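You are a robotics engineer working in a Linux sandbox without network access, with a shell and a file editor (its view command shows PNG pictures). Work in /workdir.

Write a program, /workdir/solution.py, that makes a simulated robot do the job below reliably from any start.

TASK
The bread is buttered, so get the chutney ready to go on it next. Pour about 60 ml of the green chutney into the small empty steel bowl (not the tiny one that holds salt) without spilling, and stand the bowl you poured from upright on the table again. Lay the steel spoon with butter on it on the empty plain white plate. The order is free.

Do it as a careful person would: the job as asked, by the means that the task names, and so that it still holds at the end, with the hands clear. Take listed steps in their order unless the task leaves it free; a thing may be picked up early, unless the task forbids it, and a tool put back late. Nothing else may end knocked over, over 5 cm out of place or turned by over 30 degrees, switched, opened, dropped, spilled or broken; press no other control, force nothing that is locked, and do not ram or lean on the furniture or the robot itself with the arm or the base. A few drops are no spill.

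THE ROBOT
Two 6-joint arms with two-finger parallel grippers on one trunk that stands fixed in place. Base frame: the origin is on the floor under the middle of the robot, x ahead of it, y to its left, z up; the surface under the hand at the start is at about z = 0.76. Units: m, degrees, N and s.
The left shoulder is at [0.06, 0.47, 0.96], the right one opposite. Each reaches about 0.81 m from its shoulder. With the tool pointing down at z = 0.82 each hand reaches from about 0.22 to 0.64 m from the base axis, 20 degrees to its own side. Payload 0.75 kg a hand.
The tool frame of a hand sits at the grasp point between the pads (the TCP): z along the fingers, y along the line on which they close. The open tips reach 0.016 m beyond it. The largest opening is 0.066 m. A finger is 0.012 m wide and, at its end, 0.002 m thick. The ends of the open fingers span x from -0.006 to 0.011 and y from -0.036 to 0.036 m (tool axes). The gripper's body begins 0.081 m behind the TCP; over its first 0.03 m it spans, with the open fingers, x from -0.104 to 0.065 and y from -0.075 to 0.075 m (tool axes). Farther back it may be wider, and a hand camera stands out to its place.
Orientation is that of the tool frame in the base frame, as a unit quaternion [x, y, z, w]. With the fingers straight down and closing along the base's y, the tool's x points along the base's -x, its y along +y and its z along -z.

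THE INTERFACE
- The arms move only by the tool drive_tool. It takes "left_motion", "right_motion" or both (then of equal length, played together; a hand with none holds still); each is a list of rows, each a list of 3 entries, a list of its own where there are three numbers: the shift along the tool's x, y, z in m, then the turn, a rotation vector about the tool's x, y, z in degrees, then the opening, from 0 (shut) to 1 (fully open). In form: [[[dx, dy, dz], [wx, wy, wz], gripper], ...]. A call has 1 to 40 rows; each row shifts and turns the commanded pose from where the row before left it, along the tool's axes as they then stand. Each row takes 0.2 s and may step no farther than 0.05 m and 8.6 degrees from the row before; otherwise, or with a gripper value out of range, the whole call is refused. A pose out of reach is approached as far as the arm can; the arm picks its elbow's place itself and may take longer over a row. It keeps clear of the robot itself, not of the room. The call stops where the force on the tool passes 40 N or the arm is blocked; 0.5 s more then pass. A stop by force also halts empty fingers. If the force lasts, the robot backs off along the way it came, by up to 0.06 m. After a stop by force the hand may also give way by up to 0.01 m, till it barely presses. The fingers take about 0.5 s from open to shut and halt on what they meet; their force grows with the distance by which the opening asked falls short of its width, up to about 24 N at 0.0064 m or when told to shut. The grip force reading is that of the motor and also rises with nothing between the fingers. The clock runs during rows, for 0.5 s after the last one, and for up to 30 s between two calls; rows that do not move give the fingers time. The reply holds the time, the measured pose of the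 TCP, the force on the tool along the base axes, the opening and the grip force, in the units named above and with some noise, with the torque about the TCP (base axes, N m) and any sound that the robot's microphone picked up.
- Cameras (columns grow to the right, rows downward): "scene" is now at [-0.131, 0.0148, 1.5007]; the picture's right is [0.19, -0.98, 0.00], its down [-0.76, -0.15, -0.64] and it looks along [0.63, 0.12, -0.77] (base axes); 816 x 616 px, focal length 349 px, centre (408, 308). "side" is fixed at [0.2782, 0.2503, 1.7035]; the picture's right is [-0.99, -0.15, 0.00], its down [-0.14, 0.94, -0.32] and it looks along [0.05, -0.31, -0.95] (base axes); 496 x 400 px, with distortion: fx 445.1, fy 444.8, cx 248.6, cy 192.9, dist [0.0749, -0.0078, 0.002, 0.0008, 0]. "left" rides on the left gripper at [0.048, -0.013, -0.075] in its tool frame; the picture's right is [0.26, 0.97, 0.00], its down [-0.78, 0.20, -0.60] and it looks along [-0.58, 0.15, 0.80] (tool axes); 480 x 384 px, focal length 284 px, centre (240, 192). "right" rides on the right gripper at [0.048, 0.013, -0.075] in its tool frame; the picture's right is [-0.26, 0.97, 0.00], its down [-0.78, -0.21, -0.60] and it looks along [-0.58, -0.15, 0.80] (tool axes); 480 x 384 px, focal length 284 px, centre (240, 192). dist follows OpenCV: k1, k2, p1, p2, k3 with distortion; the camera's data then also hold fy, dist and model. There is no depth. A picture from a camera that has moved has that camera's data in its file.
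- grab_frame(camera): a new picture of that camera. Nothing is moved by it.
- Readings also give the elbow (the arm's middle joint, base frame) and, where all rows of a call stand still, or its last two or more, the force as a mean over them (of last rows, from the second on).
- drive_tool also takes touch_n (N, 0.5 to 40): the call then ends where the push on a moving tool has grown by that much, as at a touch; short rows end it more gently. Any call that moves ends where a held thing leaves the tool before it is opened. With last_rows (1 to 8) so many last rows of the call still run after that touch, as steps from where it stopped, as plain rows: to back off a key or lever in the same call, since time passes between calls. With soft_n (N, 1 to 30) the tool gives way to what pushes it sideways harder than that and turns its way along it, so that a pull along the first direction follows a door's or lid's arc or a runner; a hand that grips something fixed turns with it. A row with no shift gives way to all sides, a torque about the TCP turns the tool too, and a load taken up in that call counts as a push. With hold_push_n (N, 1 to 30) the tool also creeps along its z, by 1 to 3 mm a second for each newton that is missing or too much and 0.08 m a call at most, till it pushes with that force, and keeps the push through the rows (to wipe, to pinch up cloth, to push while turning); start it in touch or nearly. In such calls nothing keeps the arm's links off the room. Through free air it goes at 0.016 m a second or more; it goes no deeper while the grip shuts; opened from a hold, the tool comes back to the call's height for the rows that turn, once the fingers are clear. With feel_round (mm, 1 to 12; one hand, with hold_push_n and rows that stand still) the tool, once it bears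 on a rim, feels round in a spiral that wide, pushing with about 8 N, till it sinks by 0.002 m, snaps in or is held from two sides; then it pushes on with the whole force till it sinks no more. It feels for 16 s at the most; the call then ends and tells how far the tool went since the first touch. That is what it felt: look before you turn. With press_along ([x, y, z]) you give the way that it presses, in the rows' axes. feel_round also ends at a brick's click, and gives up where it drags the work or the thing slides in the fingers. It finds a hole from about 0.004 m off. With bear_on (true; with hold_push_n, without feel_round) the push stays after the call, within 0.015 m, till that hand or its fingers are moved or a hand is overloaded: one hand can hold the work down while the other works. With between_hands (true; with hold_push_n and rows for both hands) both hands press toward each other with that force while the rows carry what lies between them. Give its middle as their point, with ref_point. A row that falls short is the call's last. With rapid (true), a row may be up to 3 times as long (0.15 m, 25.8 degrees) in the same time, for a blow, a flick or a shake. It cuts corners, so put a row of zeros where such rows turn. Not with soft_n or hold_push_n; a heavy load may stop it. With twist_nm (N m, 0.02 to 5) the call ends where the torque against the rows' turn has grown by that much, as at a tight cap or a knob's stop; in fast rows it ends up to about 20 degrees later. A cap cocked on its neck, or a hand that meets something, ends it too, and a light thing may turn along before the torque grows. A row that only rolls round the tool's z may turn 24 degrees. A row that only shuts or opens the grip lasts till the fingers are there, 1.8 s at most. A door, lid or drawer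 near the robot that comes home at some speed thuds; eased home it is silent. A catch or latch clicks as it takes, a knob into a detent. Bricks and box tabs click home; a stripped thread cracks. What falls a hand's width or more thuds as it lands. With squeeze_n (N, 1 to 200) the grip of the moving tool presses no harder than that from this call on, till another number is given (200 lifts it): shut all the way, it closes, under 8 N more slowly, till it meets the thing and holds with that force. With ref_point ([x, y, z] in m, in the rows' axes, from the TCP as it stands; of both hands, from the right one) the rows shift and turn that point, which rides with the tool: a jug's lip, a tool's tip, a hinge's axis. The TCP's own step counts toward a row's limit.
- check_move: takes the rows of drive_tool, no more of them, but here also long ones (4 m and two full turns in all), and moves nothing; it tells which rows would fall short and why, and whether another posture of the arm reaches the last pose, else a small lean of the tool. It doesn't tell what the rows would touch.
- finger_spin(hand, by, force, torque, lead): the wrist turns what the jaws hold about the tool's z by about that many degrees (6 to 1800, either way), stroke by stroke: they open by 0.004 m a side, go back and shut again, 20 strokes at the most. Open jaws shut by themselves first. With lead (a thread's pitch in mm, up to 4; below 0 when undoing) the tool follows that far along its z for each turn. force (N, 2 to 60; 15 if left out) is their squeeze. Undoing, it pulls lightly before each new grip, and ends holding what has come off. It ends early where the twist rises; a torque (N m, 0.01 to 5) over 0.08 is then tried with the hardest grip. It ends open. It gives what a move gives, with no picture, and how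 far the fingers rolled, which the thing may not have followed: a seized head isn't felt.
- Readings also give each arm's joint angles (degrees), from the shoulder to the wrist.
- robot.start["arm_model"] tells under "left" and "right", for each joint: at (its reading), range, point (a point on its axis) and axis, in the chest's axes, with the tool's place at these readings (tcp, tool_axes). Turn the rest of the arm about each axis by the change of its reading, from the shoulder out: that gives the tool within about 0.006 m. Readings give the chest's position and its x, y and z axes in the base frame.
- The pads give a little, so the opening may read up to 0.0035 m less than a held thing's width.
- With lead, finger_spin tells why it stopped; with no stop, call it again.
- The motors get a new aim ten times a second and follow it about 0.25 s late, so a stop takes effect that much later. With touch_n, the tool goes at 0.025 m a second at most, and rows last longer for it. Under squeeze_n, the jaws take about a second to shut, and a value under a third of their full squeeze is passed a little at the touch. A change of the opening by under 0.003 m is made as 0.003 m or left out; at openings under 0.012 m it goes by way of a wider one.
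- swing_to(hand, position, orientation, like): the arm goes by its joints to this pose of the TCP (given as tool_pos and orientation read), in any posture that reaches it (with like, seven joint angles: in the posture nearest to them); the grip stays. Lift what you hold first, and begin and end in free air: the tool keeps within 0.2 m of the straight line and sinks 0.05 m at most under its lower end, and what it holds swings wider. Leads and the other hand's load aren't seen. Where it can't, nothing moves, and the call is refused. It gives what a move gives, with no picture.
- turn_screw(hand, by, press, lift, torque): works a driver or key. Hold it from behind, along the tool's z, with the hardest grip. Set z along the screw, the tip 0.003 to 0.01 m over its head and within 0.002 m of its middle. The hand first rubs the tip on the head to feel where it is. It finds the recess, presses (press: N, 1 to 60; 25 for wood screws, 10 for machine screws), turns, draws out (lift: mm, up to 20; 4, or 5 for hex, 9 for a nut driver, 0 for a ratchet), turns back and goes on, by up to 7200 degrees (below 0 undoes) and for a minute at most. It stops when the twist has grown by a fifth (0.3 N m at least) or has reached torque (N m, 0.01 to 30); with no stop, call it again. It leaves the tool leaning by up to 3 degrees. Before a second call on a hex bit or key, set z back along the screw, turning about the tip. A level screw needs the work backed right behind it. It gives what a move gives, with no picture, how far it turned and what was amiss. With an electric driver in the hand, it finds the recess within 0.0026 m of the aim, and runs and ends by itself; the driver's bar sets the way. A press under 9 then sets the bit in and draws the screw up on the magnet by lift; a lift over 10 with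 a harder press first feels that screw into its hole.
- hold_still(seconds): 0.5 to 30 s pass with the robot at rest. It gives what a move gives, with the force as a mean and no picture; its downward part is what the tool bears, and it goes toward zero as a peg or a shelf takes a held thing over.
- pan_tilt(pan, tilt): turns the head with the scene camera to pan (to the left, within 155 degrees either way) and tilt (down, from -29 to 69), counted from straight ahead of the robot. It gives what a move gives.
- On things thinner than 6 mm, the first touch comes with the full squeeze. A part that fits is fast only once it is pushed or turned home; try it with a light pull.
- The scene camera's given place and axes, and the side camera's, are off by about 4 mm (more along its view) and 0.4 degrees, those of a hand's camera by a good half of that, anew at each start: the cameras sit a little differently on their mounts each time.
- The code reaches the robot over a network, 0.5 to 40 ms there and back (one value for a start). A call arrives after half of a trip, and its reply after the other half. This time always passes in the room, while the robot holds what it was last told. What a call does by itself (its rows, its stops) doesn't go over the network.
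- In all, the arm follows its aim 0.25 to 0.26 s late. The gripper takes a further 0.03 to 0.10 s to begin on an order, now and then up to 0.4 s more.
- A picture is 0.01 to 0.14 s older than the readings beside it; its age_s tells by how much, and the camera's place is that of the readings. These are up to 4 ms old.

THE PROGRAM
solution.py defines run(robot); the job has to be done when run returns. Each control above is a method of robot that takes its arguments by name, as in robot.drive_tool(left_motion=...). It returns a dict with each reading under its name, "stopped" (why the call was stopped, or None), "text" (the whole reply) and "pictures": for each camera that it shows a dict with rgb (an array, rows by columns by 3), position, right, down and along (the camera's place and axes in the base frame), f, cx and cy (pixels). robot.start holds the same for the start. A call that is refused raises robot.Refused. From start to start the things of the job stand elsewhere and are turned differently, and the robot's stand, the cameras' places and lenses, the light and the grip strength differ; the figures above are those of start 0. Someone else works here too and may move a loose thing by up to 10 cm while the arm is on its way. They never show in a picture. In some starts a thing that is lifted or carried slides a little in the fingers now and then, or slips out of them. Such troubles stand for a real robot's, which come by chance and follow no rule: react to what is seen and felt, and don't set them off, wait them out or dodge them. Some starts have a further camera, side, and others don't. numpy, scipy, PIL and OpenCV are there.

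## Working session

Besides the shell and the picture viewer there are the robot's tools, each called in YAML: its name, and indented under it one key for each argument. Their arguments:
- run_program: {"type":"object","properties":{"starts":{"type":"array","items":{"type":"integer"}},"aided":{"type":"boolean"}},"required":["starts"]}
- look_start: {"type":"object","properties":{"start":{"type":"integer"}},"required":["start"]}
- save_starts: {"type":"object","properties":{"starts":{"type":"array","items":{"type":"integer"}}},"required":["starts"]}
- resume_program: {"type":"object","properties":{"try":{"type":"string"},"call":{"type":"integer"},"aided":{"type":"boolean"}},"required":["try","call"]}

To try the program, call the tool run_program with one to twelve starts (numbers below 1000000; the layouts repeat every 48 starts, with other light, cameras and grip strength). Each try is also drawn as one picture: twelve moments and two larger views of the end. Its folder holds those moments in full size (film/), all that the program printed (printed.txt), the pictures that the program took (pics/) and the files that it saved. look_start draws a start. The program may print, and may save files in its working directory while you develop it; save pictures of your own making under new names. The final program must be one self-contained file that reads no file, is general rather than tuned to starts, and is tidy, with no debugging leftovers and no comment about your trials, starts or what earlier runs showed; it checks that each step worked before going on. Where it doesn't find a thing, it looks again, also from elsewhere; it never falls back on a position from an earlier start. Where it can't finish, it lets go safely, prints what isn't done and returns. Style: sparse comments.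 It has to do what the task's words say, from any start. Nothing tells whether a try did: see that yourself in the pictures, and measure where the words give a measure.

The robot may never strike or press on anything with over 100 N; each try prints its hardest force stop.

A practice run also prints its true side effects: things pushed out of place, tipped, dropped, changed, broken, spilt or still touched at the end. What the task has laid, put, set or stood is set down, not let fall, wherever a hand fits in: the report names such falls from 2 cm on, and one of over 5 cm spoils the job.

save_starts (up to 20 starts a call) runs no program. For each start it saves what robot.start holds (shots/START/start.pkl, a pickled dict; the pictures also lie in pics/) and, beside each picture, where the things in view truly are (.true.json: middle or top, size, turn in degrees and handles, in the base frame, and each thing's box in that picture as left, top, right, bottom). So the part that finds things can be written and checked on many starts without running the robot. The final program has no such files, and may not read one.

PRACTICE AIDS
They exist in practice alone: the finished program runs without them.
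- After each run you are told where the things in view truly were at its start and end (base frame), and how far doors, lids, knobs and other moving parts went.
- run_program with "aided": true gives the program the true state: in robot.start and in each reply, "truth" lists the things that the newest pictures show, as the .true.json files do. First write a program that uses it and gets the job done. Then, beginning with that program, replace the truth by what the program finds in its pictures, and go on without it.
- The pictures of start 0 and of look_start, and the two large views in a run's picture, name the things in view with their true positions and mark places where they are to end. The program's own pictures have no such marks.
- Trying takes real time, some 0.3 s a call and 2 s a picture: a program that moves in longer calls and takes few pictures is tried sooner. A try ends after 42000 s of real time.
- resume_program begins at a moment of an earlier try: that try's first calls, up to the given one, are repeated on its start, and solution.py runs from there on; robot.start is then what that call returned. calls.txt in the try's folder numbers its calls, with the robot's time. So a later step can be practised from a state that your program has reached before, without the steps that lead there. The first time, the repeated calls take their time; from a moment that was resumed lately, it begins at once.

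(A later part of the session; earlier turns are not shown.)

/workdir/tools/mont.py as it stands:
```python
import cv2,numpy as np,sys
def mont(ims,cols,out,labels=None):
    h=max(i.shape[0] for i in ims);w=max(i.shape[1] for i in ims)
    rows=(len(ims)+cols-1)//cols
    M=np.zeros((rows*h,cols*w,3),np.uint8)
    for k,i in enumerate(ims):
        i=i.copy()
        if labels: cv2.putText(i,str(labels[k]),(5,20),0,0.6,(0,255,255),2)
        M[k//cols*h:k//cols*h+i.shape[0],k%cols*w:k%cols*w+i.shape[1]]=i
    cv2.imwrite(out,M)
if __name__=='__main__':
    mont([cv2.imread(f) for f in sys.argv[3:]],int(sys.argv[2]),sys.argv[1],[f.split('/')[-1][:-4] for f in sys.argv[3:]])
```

View /workdir/out/m0.png

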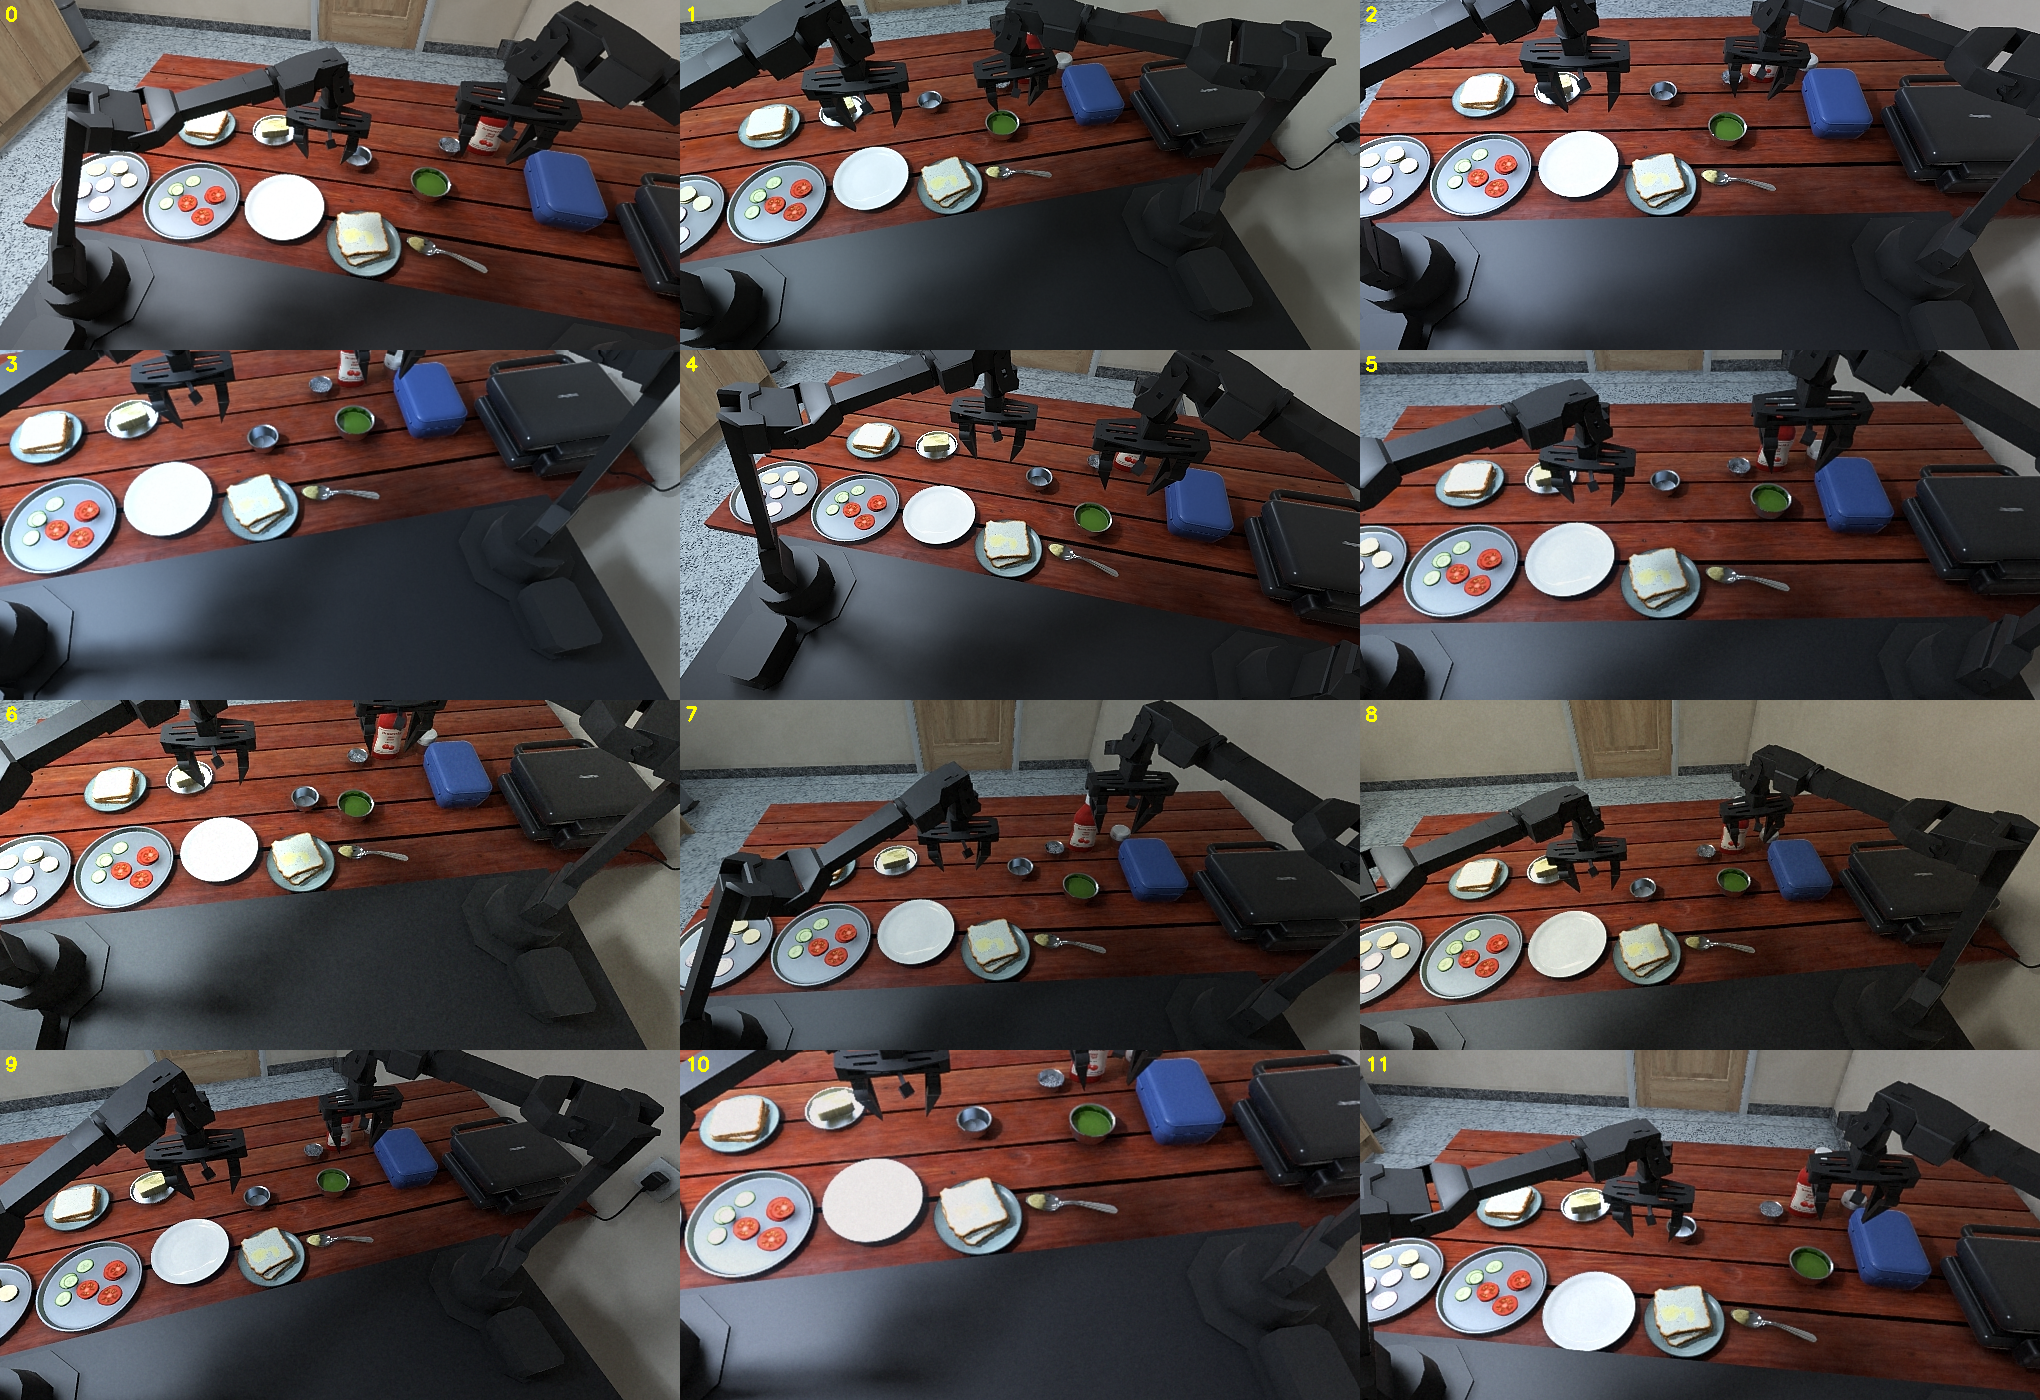

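View /workdir/out/m1.png

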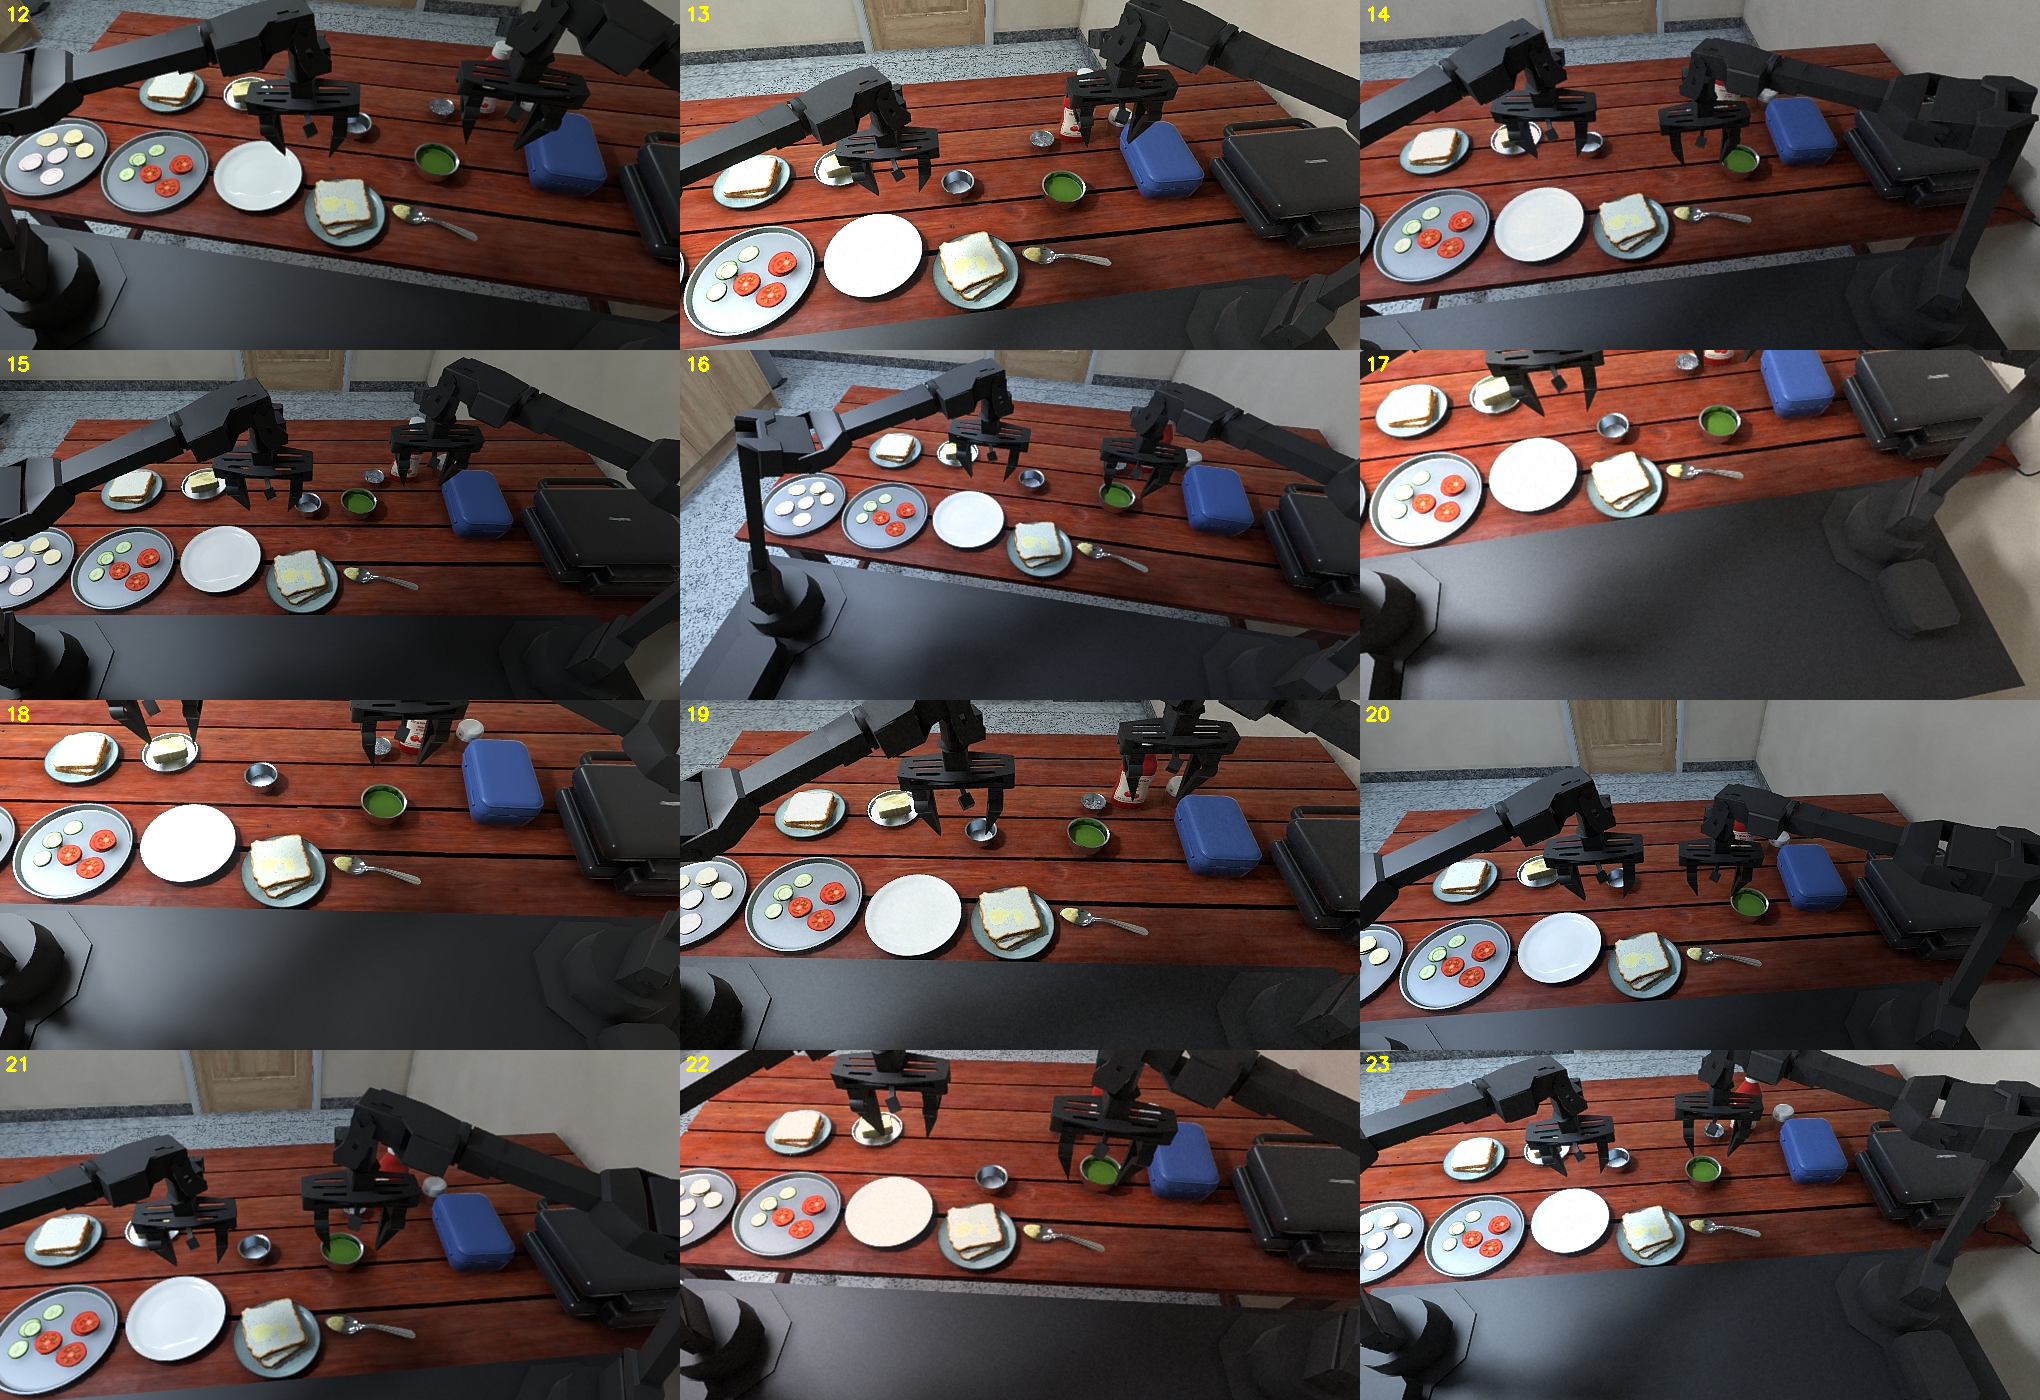

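```bash
cd /workdir; cat > solution.py <<'E'
import numpy as np, json, pickle
from scipy.spatial.transform import Rotation as Rot, Slerp

def pose(r,h): return np.array(r[h+'_tool_pos']), Rot.from_quat(r[h+'_orientation']).as_matrix()
def toolR(az,tilt,roll=0):
    R0=np.diag([-1.,1,-1])
    return Rot.from_euler('z',az,degrees=True).as_matrix()@Rot.from_euler('y',-tilt,degrees=True).as_matrix()@R0@Rot.from_euler('z',roll,degrees=True).as_matrix()
def rows(p0,R0,p1,R1,g,step=0.03,turn=6):
    w=Rot.from_matrix(R0.T@R1).as_rotvec()
    n=int(max(1,np.ceil(np.linalg.norm(p1-p0)/step),np.ceil(np.degrees(np.linalg.norm(w))/turn)))
    out=[]
    for i in range(n):
        R=R0@Rot.from_rotvec(w*i/n).as_matrix()
        out.append([(R.T@(p1-p0)/n).tolist(),np.degrees(w/n).tolist(),g])
    return out
def run(robot):
    r=robot.start
    T={t['name']:t for t in r['truth']} if isinstance(r['truth'],list) else r['truth']
    print(json.dumps(r['truth'])[:3000])
    cmd={h:pose(r,h) for h in('left','right')}
    def go(h,p,R,g=1):
        p=np.array(p,float)
        r=robot.drive_tool(**{h+'_motion':rows(*cmd[h],p,R,g)})
        cmd[h]=(p,R)
        q,Q=pose(r,h)
        print(h,'t',r['time_s'],'err',np.round(q-p,4),np.round(np.degrees(Rot.from_matrix(Q@R.T).as_rotvec()),2),r['stopped'],r[h+'_wrist_force'],r[h+'_joint angles'],list(r.get('pictures',{})))
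        return r
    B=np.array(T['steel bowl of green chutney']['centre']);D=np.array(T['small steel dip bowl']['centre']);S=np.array(T['steel butter spoon']['centre'])
    r=go('left',[0.3,0.3,1.05],toolR(-30,0)); print(r['text'])
    for k in range(3): go('left',[0.3,0.3,1.05],toolR(-30,0))
    go('right',B+[-0.06,-0.04,0.12],toolR(33,0))
    robot.grab_frame(camera='right')
    go('right',B+[-0.02,-0.01,0.07],toolR(33,-10))
    robot.grab_frame(camera='right')
    go('right',B+[-0.06,-0.04,0.08],toolR(33,35))
    robot.grab_frame(camera='right')
    go('right',S+[-0.02,-0.03,0.10],toolR(50,0))
    robot.grab_frame(camera='right')
    go('right',S+[-0.05,0.0,0.06],toolR(10,10))
    robot.grab_frame(camera='right')
    go('right',[0.3,-0.3,1.05],toolR(30,0))
    go('left',D+[-0.10,0.08,0.12],toolR(-43,15))
    robot.grab_frame(camera='left')
    go('left',D+[-0.05,0.04,0.06],toolR(-43,20))
    robot.grab_frame(camera='left')
    r=robot.pan_tilt(pan=0,tilt=48); print(r['text'])
    r=robot.grab_frame(camera='scene'); print(r['text'])
    r=robot.check_move(right_motion=[[[0,0,0.1],[0,0,0],1],[[-0.5,0,0],[0,0,0],1]]); print(r)
E
```

```text
(no output)
```

run_program:
  starts: [0]
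  aided: true

```text
start 0: the program ran to its end; ended at 21 s after 22 calls; force stops 0; side effects: none; picture: runs/003_start0/film.png
truly, at the start (base frame, m): steel bowl of green chutney middle [0.489, -0.192, 0.782], turned -155.0 degrees; small steel dip bowl middle [0.553, 0.001, 0.778], turned -32.0 degrees; plank table top [0.47, -0.1, 0.76], turned -90.0 degrees; steel butter spoon middle [0.303, -0.231, 0.766], turned 77.0 degrees; side plate middle [0.36, 0.165, 0.77], turned -90.0 degrees; butter-smeared bread slice middle [0.312, -0.033, 0.786]; bread slice middle [0.298, -0.038, 0.773]; speckled side plate middle [0.296, -0.041, 0.769], turned -90.0 degrees; tomato slice middle [0.358, 0.343, 0.774], turned -15.0 degrees; tomato slice middle [0.364, 0.352, 0.767], turned -7.0 degrees; tomato slice middle [0.295, 0.36, 0.767], turned 33.0 degrees; block of soft butter middle [0.635, 0.261, 0.777]; steel plate of salad slices middle [0.34, 0.405, 0.769], turned -90.0 degrees; tomato slice middle [0.325, 0.413, 0.768], turned 171.0 degrees; steel butter dish middle [0.635, 0.26, 0.767], turned -90.0 degrees; cucumber slice middle [0.399, 0.428, 0.766], turned 156.0 degrees
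truly, at the end (base frame, m): steel bowl of green chutney middle [0.489, -0.192, 0.782], turned -155.0 degrees; small steel dip bowl middle [0.553, 0.001, 0.778], turned -32.0 degrees; plank table top [0.47, -0.1, 0.76], turned -90.0 degrees; steel butter spoon middle [0.303, -0.231, 0.766], turned 77.0 degrees; side plate middle [0.36, 0.165, 0.77], turned -90.0 degrees; butter-smeared bread slice middle [0.312, -0.033, 0.786]; bread slice middle [0.298, -0.038, 0.773]; speckled side plate middle [0.296, -0.041, 0.769], turned -90.0 degrees; block of soft butter middle [0.635, 0.261, 0.777]; steel butter dish middle [0.635, 0.26, 0.767], turned -90.0 degrees; tiny steel salt bowl middle [0.652, -0.255, 0.774], turned -90.0 degrees; tomato slice middle [0.358, 0.343, 0.774], turned -15.0 degrees; tomato slice middle [0.364, 0.352, 0.767], turned -7.0 degrees; tomato ketchup bottle flip lid middle [0.675, -0.35, 0.96], turned to -0.0 degrees (shut 0.0, open 150.0); tomato slice middle [0.295, 0.36, 0.767], turned 33.0 degrees; lunch box lid middle [0.53, -0.523, 0.827], turned to -0.0 degrees (shut 0.0, open 105.0)
truly, parts that move: tomato ketchup bottle flip lid turns from 0 (shut) to 150 (open) degrees: -0 at the start, -0 to -0 on the way, -0 at the end; lunch box lid turns from 0 (shut) to 105 (open) degrees: -0 at the start, -0 to -0 on the way, -0 at the end
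.098, 0.044], 'yaw': -155.0, 'tilt': 0, 'foot_top_z': [0.76, 0.804]}, {'name': 'small steel dip bowl', 'centre': [0.553, 0.001, 0.778], 'size': [0.078, 0.077, 0.036], 'yaw': -32.0, 'tilt': 0, 'foot_top_z': [0.76, 0.796]}, {'name': 'plank table', 'top': [0.47, -0.1, 0.76], 'size': [1.76, 0.5], 'yaw': -90.0}, {'name': 'steel butter spoon', 'centre': [0.303, -0.231, 0.766], 'size': [0.184, 0.042, 0.022], 'yaw': 77.0, 'tilt': 5, 'foot_top_z': [0.747, 0.786]}, {'name': 'side plate', 'centre': [0.36, 0.165, 0.77], 'size': [0.2, 0.197, 0.02], 'yaw': -90.0, 'tilt': 0, 'foot_top_z': [0.76, 0.78]}, {'name': 'butter-smeared bread slice', 'centre': [0.312, -0.033, 0.786], 'corners': [[0.373, -0.07, 0.787], [0.351, 0.027, 0.787], [0.25, 0.003, 0.786], [0.277, -0.096, 0.783]], 'top_z': 0.792}, {'name': 'bread slice', 'centre': [0.298, -0.038, 0.773], 'corners': [[0.366, -0.056, 0.769], [0.322, 0.028, 0.775], [0.233, -0.017, 0.775], [0.28, -0.102, 0.776]], 'top_z': 0.779}, {'name': 'speckled side plate', 'centre': [0.296, -0.041, 0.769], 'size': [0.176, 0.176, 0.018], 'yaw': -90.0, 'tilt': 0, 'foot_top_z': [0.76, 0.778]}, {'name': 'block of soft butter', 'centre': [0.635, 0.261, 0.777], 'corners': [[0.67, 0.23, 0.77], [0.644, 0.305, 0.767], [0.6, 0.29, 0.77], [0.625, 0.215, 0.777]], 'top_z': 0.791}, {'name': 'steel butter dish', 'centre': [0.635, 0.26, 0.767], 'size': [0.136, 0.134, 0.014], 'yaw': -90.0, 'tilt': 0, 'foot_top_z': [0.76, 0.774]}, {'name': 'tiny steel salt bowl', 'centre': [0.652, -0.255, 0.774], 'size': [0.064, 0.063, 0.029], 'yaw': -90.0, 'tilt': 0, 'foot_top_z': [0.76, 0.789]}, {'name': 'tomato slice', 'centre': [0.358, 0.343, 0.774], 'size': [0.044, 0.045, 0.006], 'yaw': -15.0, 'tilt': 0, 'foot_top_z': [0.771, 0.777]}, {'name': 'tomato slice', 'centre': [0.364, 0.352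, 0.767], 'size': [0.057, 0.056, 0.007], 'yaw': -7.0, 'tilt': 0, 'foot_top_z': [0.764, 0.771]}, {'name': 'tomato ketchup bottle flip lid', 'centre': [0.675, -0.35, 0.96], 'handles': [[0.653, -0.347, 0.957]], 'moves': 'turns', 'axis': [0.14, 0.99, 0.0], 'pivot': [0.695, -0.353, 0.957], 'now': -0.0, 'shut_open': [0.0, 150.0]}, {'name': 'tomato slice', 'centre': [0.295, 0.36, 0.767], 'size': [0.052, 0.055, 0.006], 'yaw': 33.0, 'tilt': 0, 'foot_top_z': [0.764, 0.77]}, {'name': 'lunch box lid', 'centre': [0.53, -0.523, 0.827], 'handles': [[0.527, -0.592, 0.81]], 'moves': 'turns', 'axis': [-1.0, 0.04, 0.0], 'pivot': [0.532, -0.449, 0.805], 'now': -0.0, 'shut_open': [0.0, 105.0]}], 'pictures': {}}
```

```bash
cd /workdir; ls -R runs/003_start0 | head -60; cut -c1-420 runs/003_start0/printed.txt | tail -n +2; cat runs/003_start0/calls.txt | cut -c1-200
```

```text
runs/003_start0:
calls.txt
film
film.png
pics
printed.txt
solution.py

runs/003_start0/film:
00_0s.png
01_0s.png
02_7s.png
03_7s.png
04_12s.png
05_12s.png
06_19s.png
07_19s.png
08_21s.png
09_21s.png
10_21s.png
11_21s.png

runs/003_start0/pics:
000_left.json
000_left.png
000_right.json
000_right.png
000_scene.json
000_scene.png
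000_side.json
000_side.png
007_right.json
007_right.png
009_right.json
009_right.png
011_right.json
011_right.png
014_right.json
014_right.png
016_right.json
016_right.png
020_left.json
020_left.png
022_left.json
022_left.png
024_scene.json
024_scene.png
left t 2.4 err [ 0.0041 -0.0048 -0.0003] [-0.44  0.12 -0.13] None [10.3, -8.3, 3.7] [35.3, -11.2, 0.0, 104.3, 0.4, 86.7, 5.2] []
time_s: 2.4
left_tool_pos: [0.3041, 0.2952, 1.0497]
left_orientation: [0.26, 0.966, -0.004, 0.0]
left_wrist_force: [10.3, -8.3, 3.7]
left_wrist_torque: [-0.13, -0.31, -0.01]
left_grip_width: 0.0659
left_gripper_force: 0.0
left_joint angles: [35.3, -11.2, 0.0, 104.3, 0.4, 86.7, 5.2]
left_elbow: [0.0599, 0.4702, 1.2661]
right_tool_pos: [0.295, -0.1958, 1.1121]
right_orientation: [-0.002, 1.0, -0.005, -0.002]
right_wrist_force: [1.4, 0.3, 1.3]
right_wrist_torque: [-0.03, 0.13, 0.02]
right_grip_width: 0.0659
right_gripper_force: 0.0
right_joint angles: [49.5, 1.6, 0.0, 78.0, -0.2, 101.0, 49.3]
right_elbow: [0.1038, -0.4181, 1.258]
left joints allow a turn about the tool's z of: [180.0, -170.0]
chest position: [0.0001, -0.0001, 0.9598]
chest axes: [[1.0, 0.0, 0.0], [0.0, 1.0, 0.0], [0.0, 0.0, 1.0]]
head pan, tilt: [11.0, 50.4]
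left t 3.1 err [ 0.0038 -0.0039 -0.0006] [-0.44  0.12 -0.13] None [9.9, -8.0, 4.6] [35.2, -11.3, 0.0, 104.5, 0.5, 86.7, 5.0] []
left t 3.8 err [ 0.0037 -0.0038 -0.0007] [-0.44  0.12 -0.13] None [9.4, -7.8, 3.0] [35.2, -11.3, 0.0, 104.5, 0.5, 86.7, 5.0] []
left t 4.5 err [ 0.0036 -0.0037 -0.0007] [-0.41  0.23 -0.13] None [8.6, -7.3, 3.4] [35.2, -11.4, 0.0, 104.6, 0.5, 86.8, 5.0] []
right t 6.8 err [0.0009 0.001  0.0052] [ 0.46 -0.34 -0.12] None [-0.1, 0.2, 4.7] [32.8, 20.5, 0.0, 91.7, 0.2, 67.3, -0.3] []
right t 7.9 err [ 0.0002 -0.0014 -0.    ] [ 0.38 -0.19 -0.01] None [-17.9, -12.9, -0.6] [33.0, 40.3, 0.0, 69.4, 0.2, 79.9, -0.1] []
right t 10.1 err [ 0.0003  0.0006 -0.009 ] [-0.64  1.23 -0.07] None [12.6, 8.2, -5.9] [32.8, 12.9, 0.0, 124.2, 0.8, 9.3, -0.9] []
right t 12.1 err [ 0.0024  0.0017 -0.0037] [-0.3   0.37 -0.46] None [7.4, 5.9, -7.3] [43.0, 4.1, 0.0, 126.0, 0.0, 50.4, -6.5] []
right t 14.0 err [0.0042 0.0031 0.0061] [ 0.58 -0.78 -0.05] None [2.6, 1.4, 6.7] [55.5, 5.1, 0.0, 133.6, -13.0, 34.2, 55.9] []
right t 16.1 err [-0.0001 -0.0012 -0.0073] [-0.46  0.83 -0.45] None [-0.3, 0.9, -8.4] [35.0, -11.6, 0.0, 106.1, 0.1, 86.6, 5.3] []
left t 18.9 err [-0.0043  0.0045  0.0058] [-0.05  0.34  0.28] None [-12.2, 13.2, -0.3] [44.8, 31.8, 0.0, 75.0, -0.3, 58.4, 2.2] []
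left t 20.0 err [-0.0068 -0.0019  0.0063] [0.22 0.36 0.01] None [-14.9, 15.6, 1.0] [44.8, 46.9, 0.0, 60.4, -0.6, 53.2, 2.1] []
time_s: 21.1
left_tool_pos: [0.4971, 0.0383, 0.8441]
left_orientation: [0.361, 0.916, -0.064, 0.16]
left_wrist_force: [-15.6, 13.0, 1.5]
left_wrist_torque: [0.23, 0.23, 0.01]
left_grip_width: 0.0659
left_gripper_force: 0.0
left_joint angles: [44.8, 47.0, 0.0, 60.2, -0.6, 53.0, 2.1]
left_elbow: [0.2451, 0.287, 1.121]
right_tool_pos: [0.3008, -0.3013, 1.0456]
right_orientation: [-0.255, 0.967, -0.001, -0.006]
right_wrist_force: [1.0, 1.3, -6.0]
right_wrist_torque: [0.07, -0.3, -0.04]
right_grip_width: 0.0659
right_gripper_force: 0.0
right_joint angles: [34.9, -11.7, 0.0, 105.6, 0.1, 86.9, 5.3]
right_elbow: [0.058, -0.4709, 1.2661]
chest position: [0.0001, -0.0001, 0.9598]
chest axes: [[1.0, 0.0, 0.0], [0.0, 1.0, 0.0], [0.0, 0.0, 1.0]]
head pan, tilt: [0.1, 48.0]
taken
{'stopped': None, 'text': 'right hand would fall short: row 2 (row 2: the arm is stretched; short by 0.219 m and 0.0 degrees; no clear posture reaches the last pose from here)', 'right hand would fall short': 'row 2 (row 2: the arm is stretched; short by 0.219 m and 0.0 degrees; no clear posture reaches the last pose from here)', 'truth': [{'name': 'steel bowl of green chutney', 'centre': [0.489, -0.192, 0.782], 'siz
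1 2.4 s drive_tool
2 3.1 s drive_tool
3 3.8 s drive_tool
4 4.5 s drive_tool
5 6.8 s drive_tool
6 6.8 s grab_frame
7 7.9 s drive_tool
8 7.9 s grab_frame
9 10.1 s drive_tool
10 10.1 s grab_frame
11 12.1 s drive_tool
12 12.1 s grab_frame
13 14.0 s drive_tool
14 14.0 s grab_frame
15 16.1 s drive_tool
16 18.9 s drive_tool
17 18.9 s grab_frame
18 20.0 s drive_tool
19 20.0 s grab_frame
20 21.1 s pan_tilt
21 21.1 s grab_frame
22 21.2 s check_move
```

```bash
cd /workdir; python3 - <<'E'
import sys; sys.path.insert(0,'/workdir/tools')
from mont import *
fs=['007_right','009_right','011_right','016_right','020_left','022_left']
mont([cv2.resize(cv2.imread(f'runs/003_start0/pics/{f}.png'),None,fx=1.4,fy=1.4,interpolation=cv2.INTER_CUBIC) for f in fs],3,'out/a.png',fs)
E
```

```text
(no output)
```

View /workdir/out/a.png

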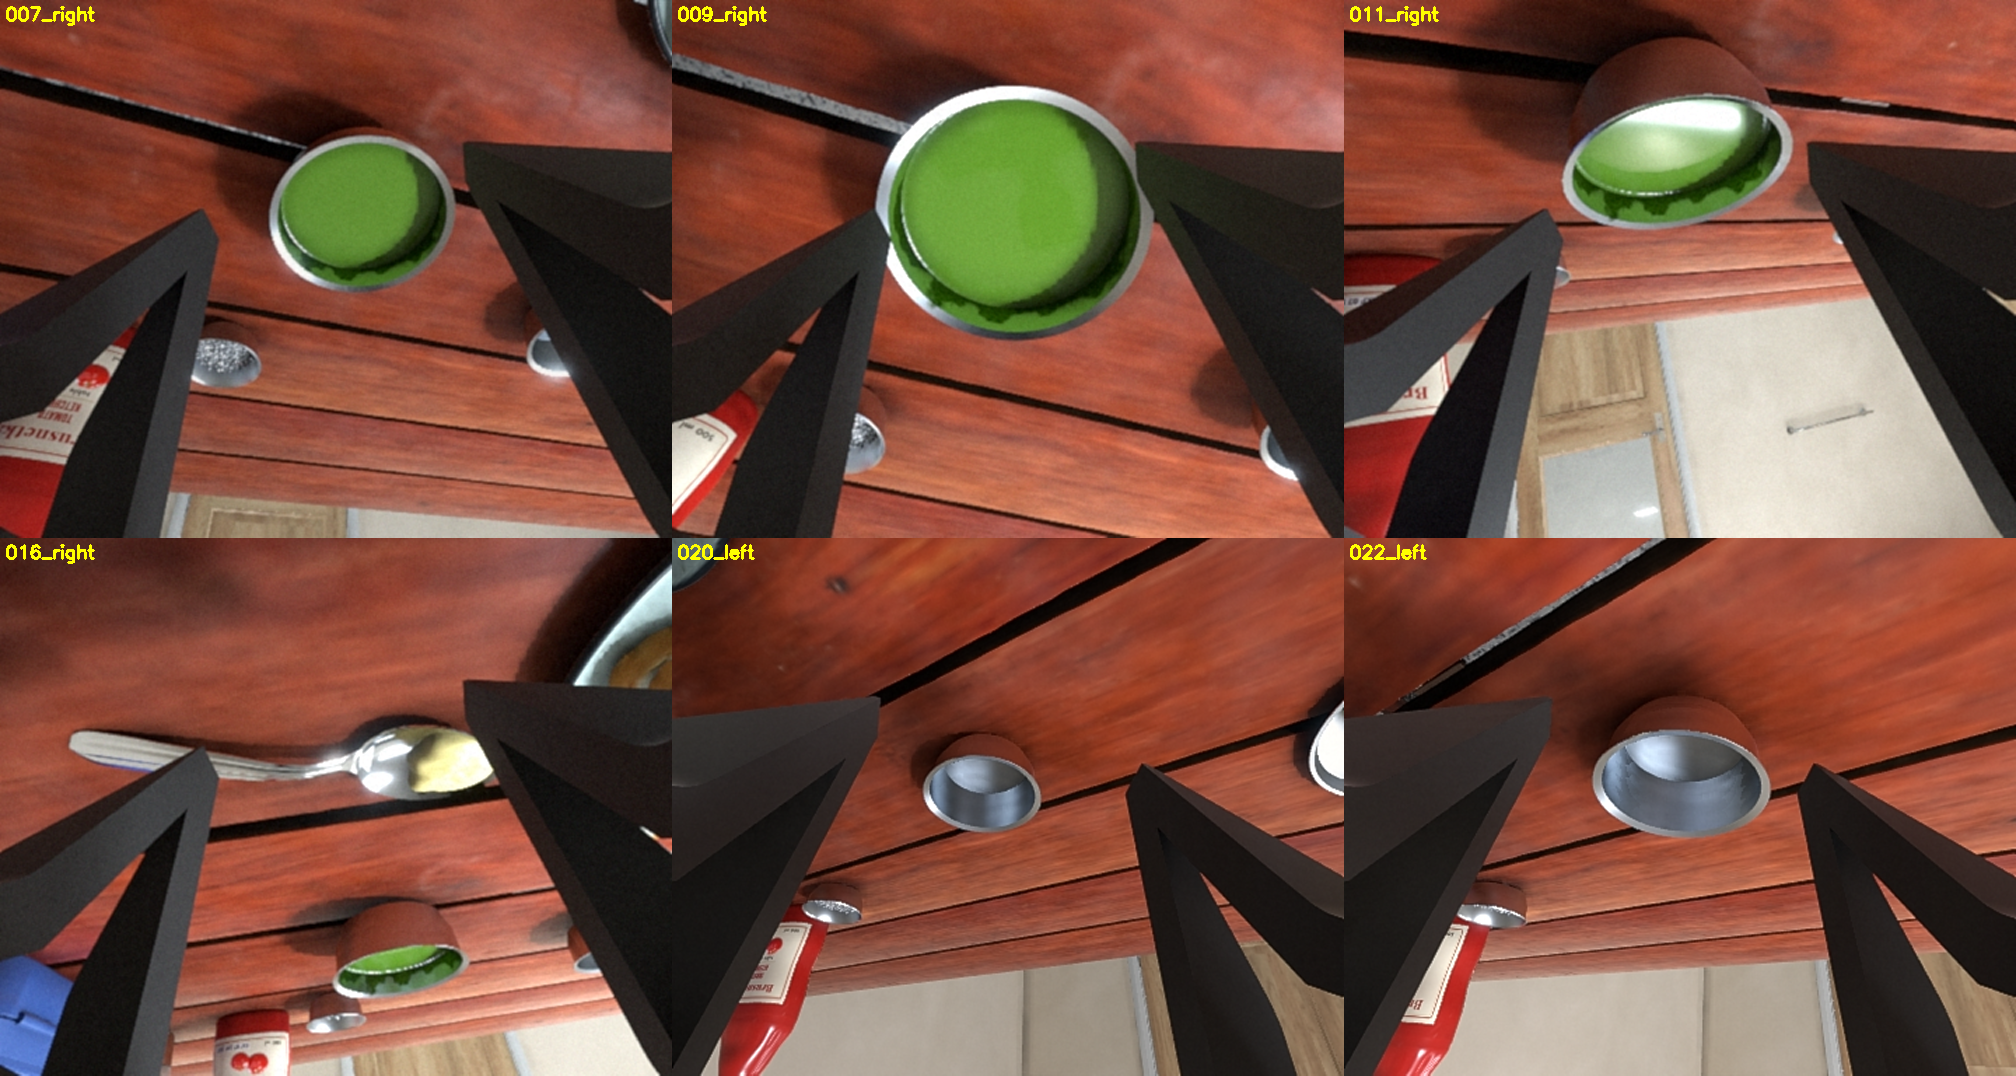

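View /workdir/runs/003_start0/film.png

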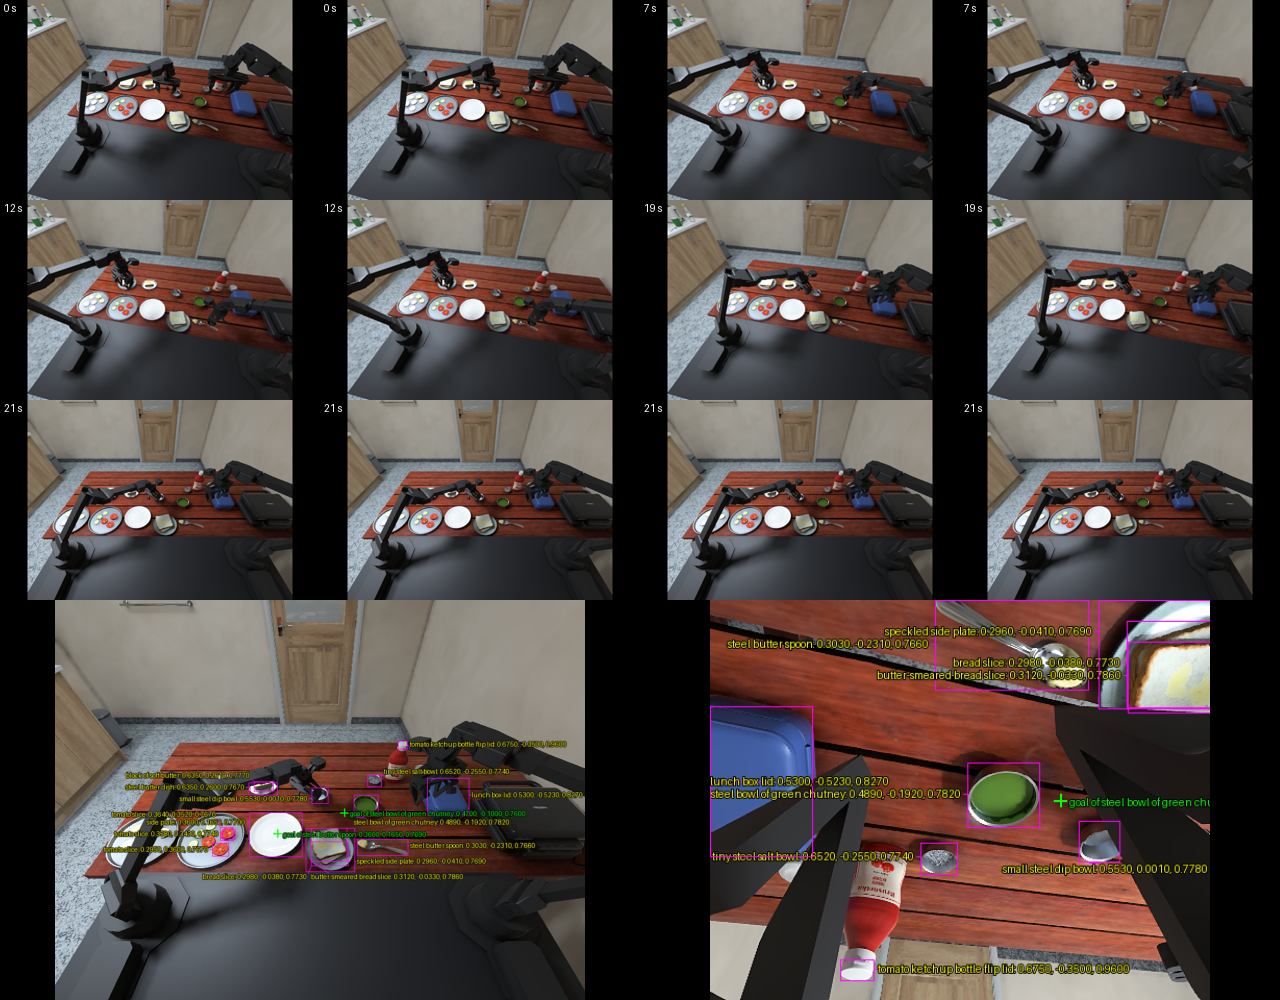

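```bash
cd /workdir; python3 - <<'E'
import sys; sys.path.insert(0,'/workdir/tools')
from mont import *
P='runs/003_start0/pics/'
def crop(f,x0,y0,x1,y1,s): return cv2.resize(cv2.imread(P+f+'.png')[y0:y1,x0:x1],None,fx=s,fy=s,interpolation=cv2.INTER_CUBIC)
mont([crop('009_right',135,50,355,250,4),crop('011_right',130,10,350,190,4),crop('022_left',165,100,315,225,5.8),crop('016_right',30,100,380,340,2.5)],2,'out/a.png')
E
```

```text
(no output)
```

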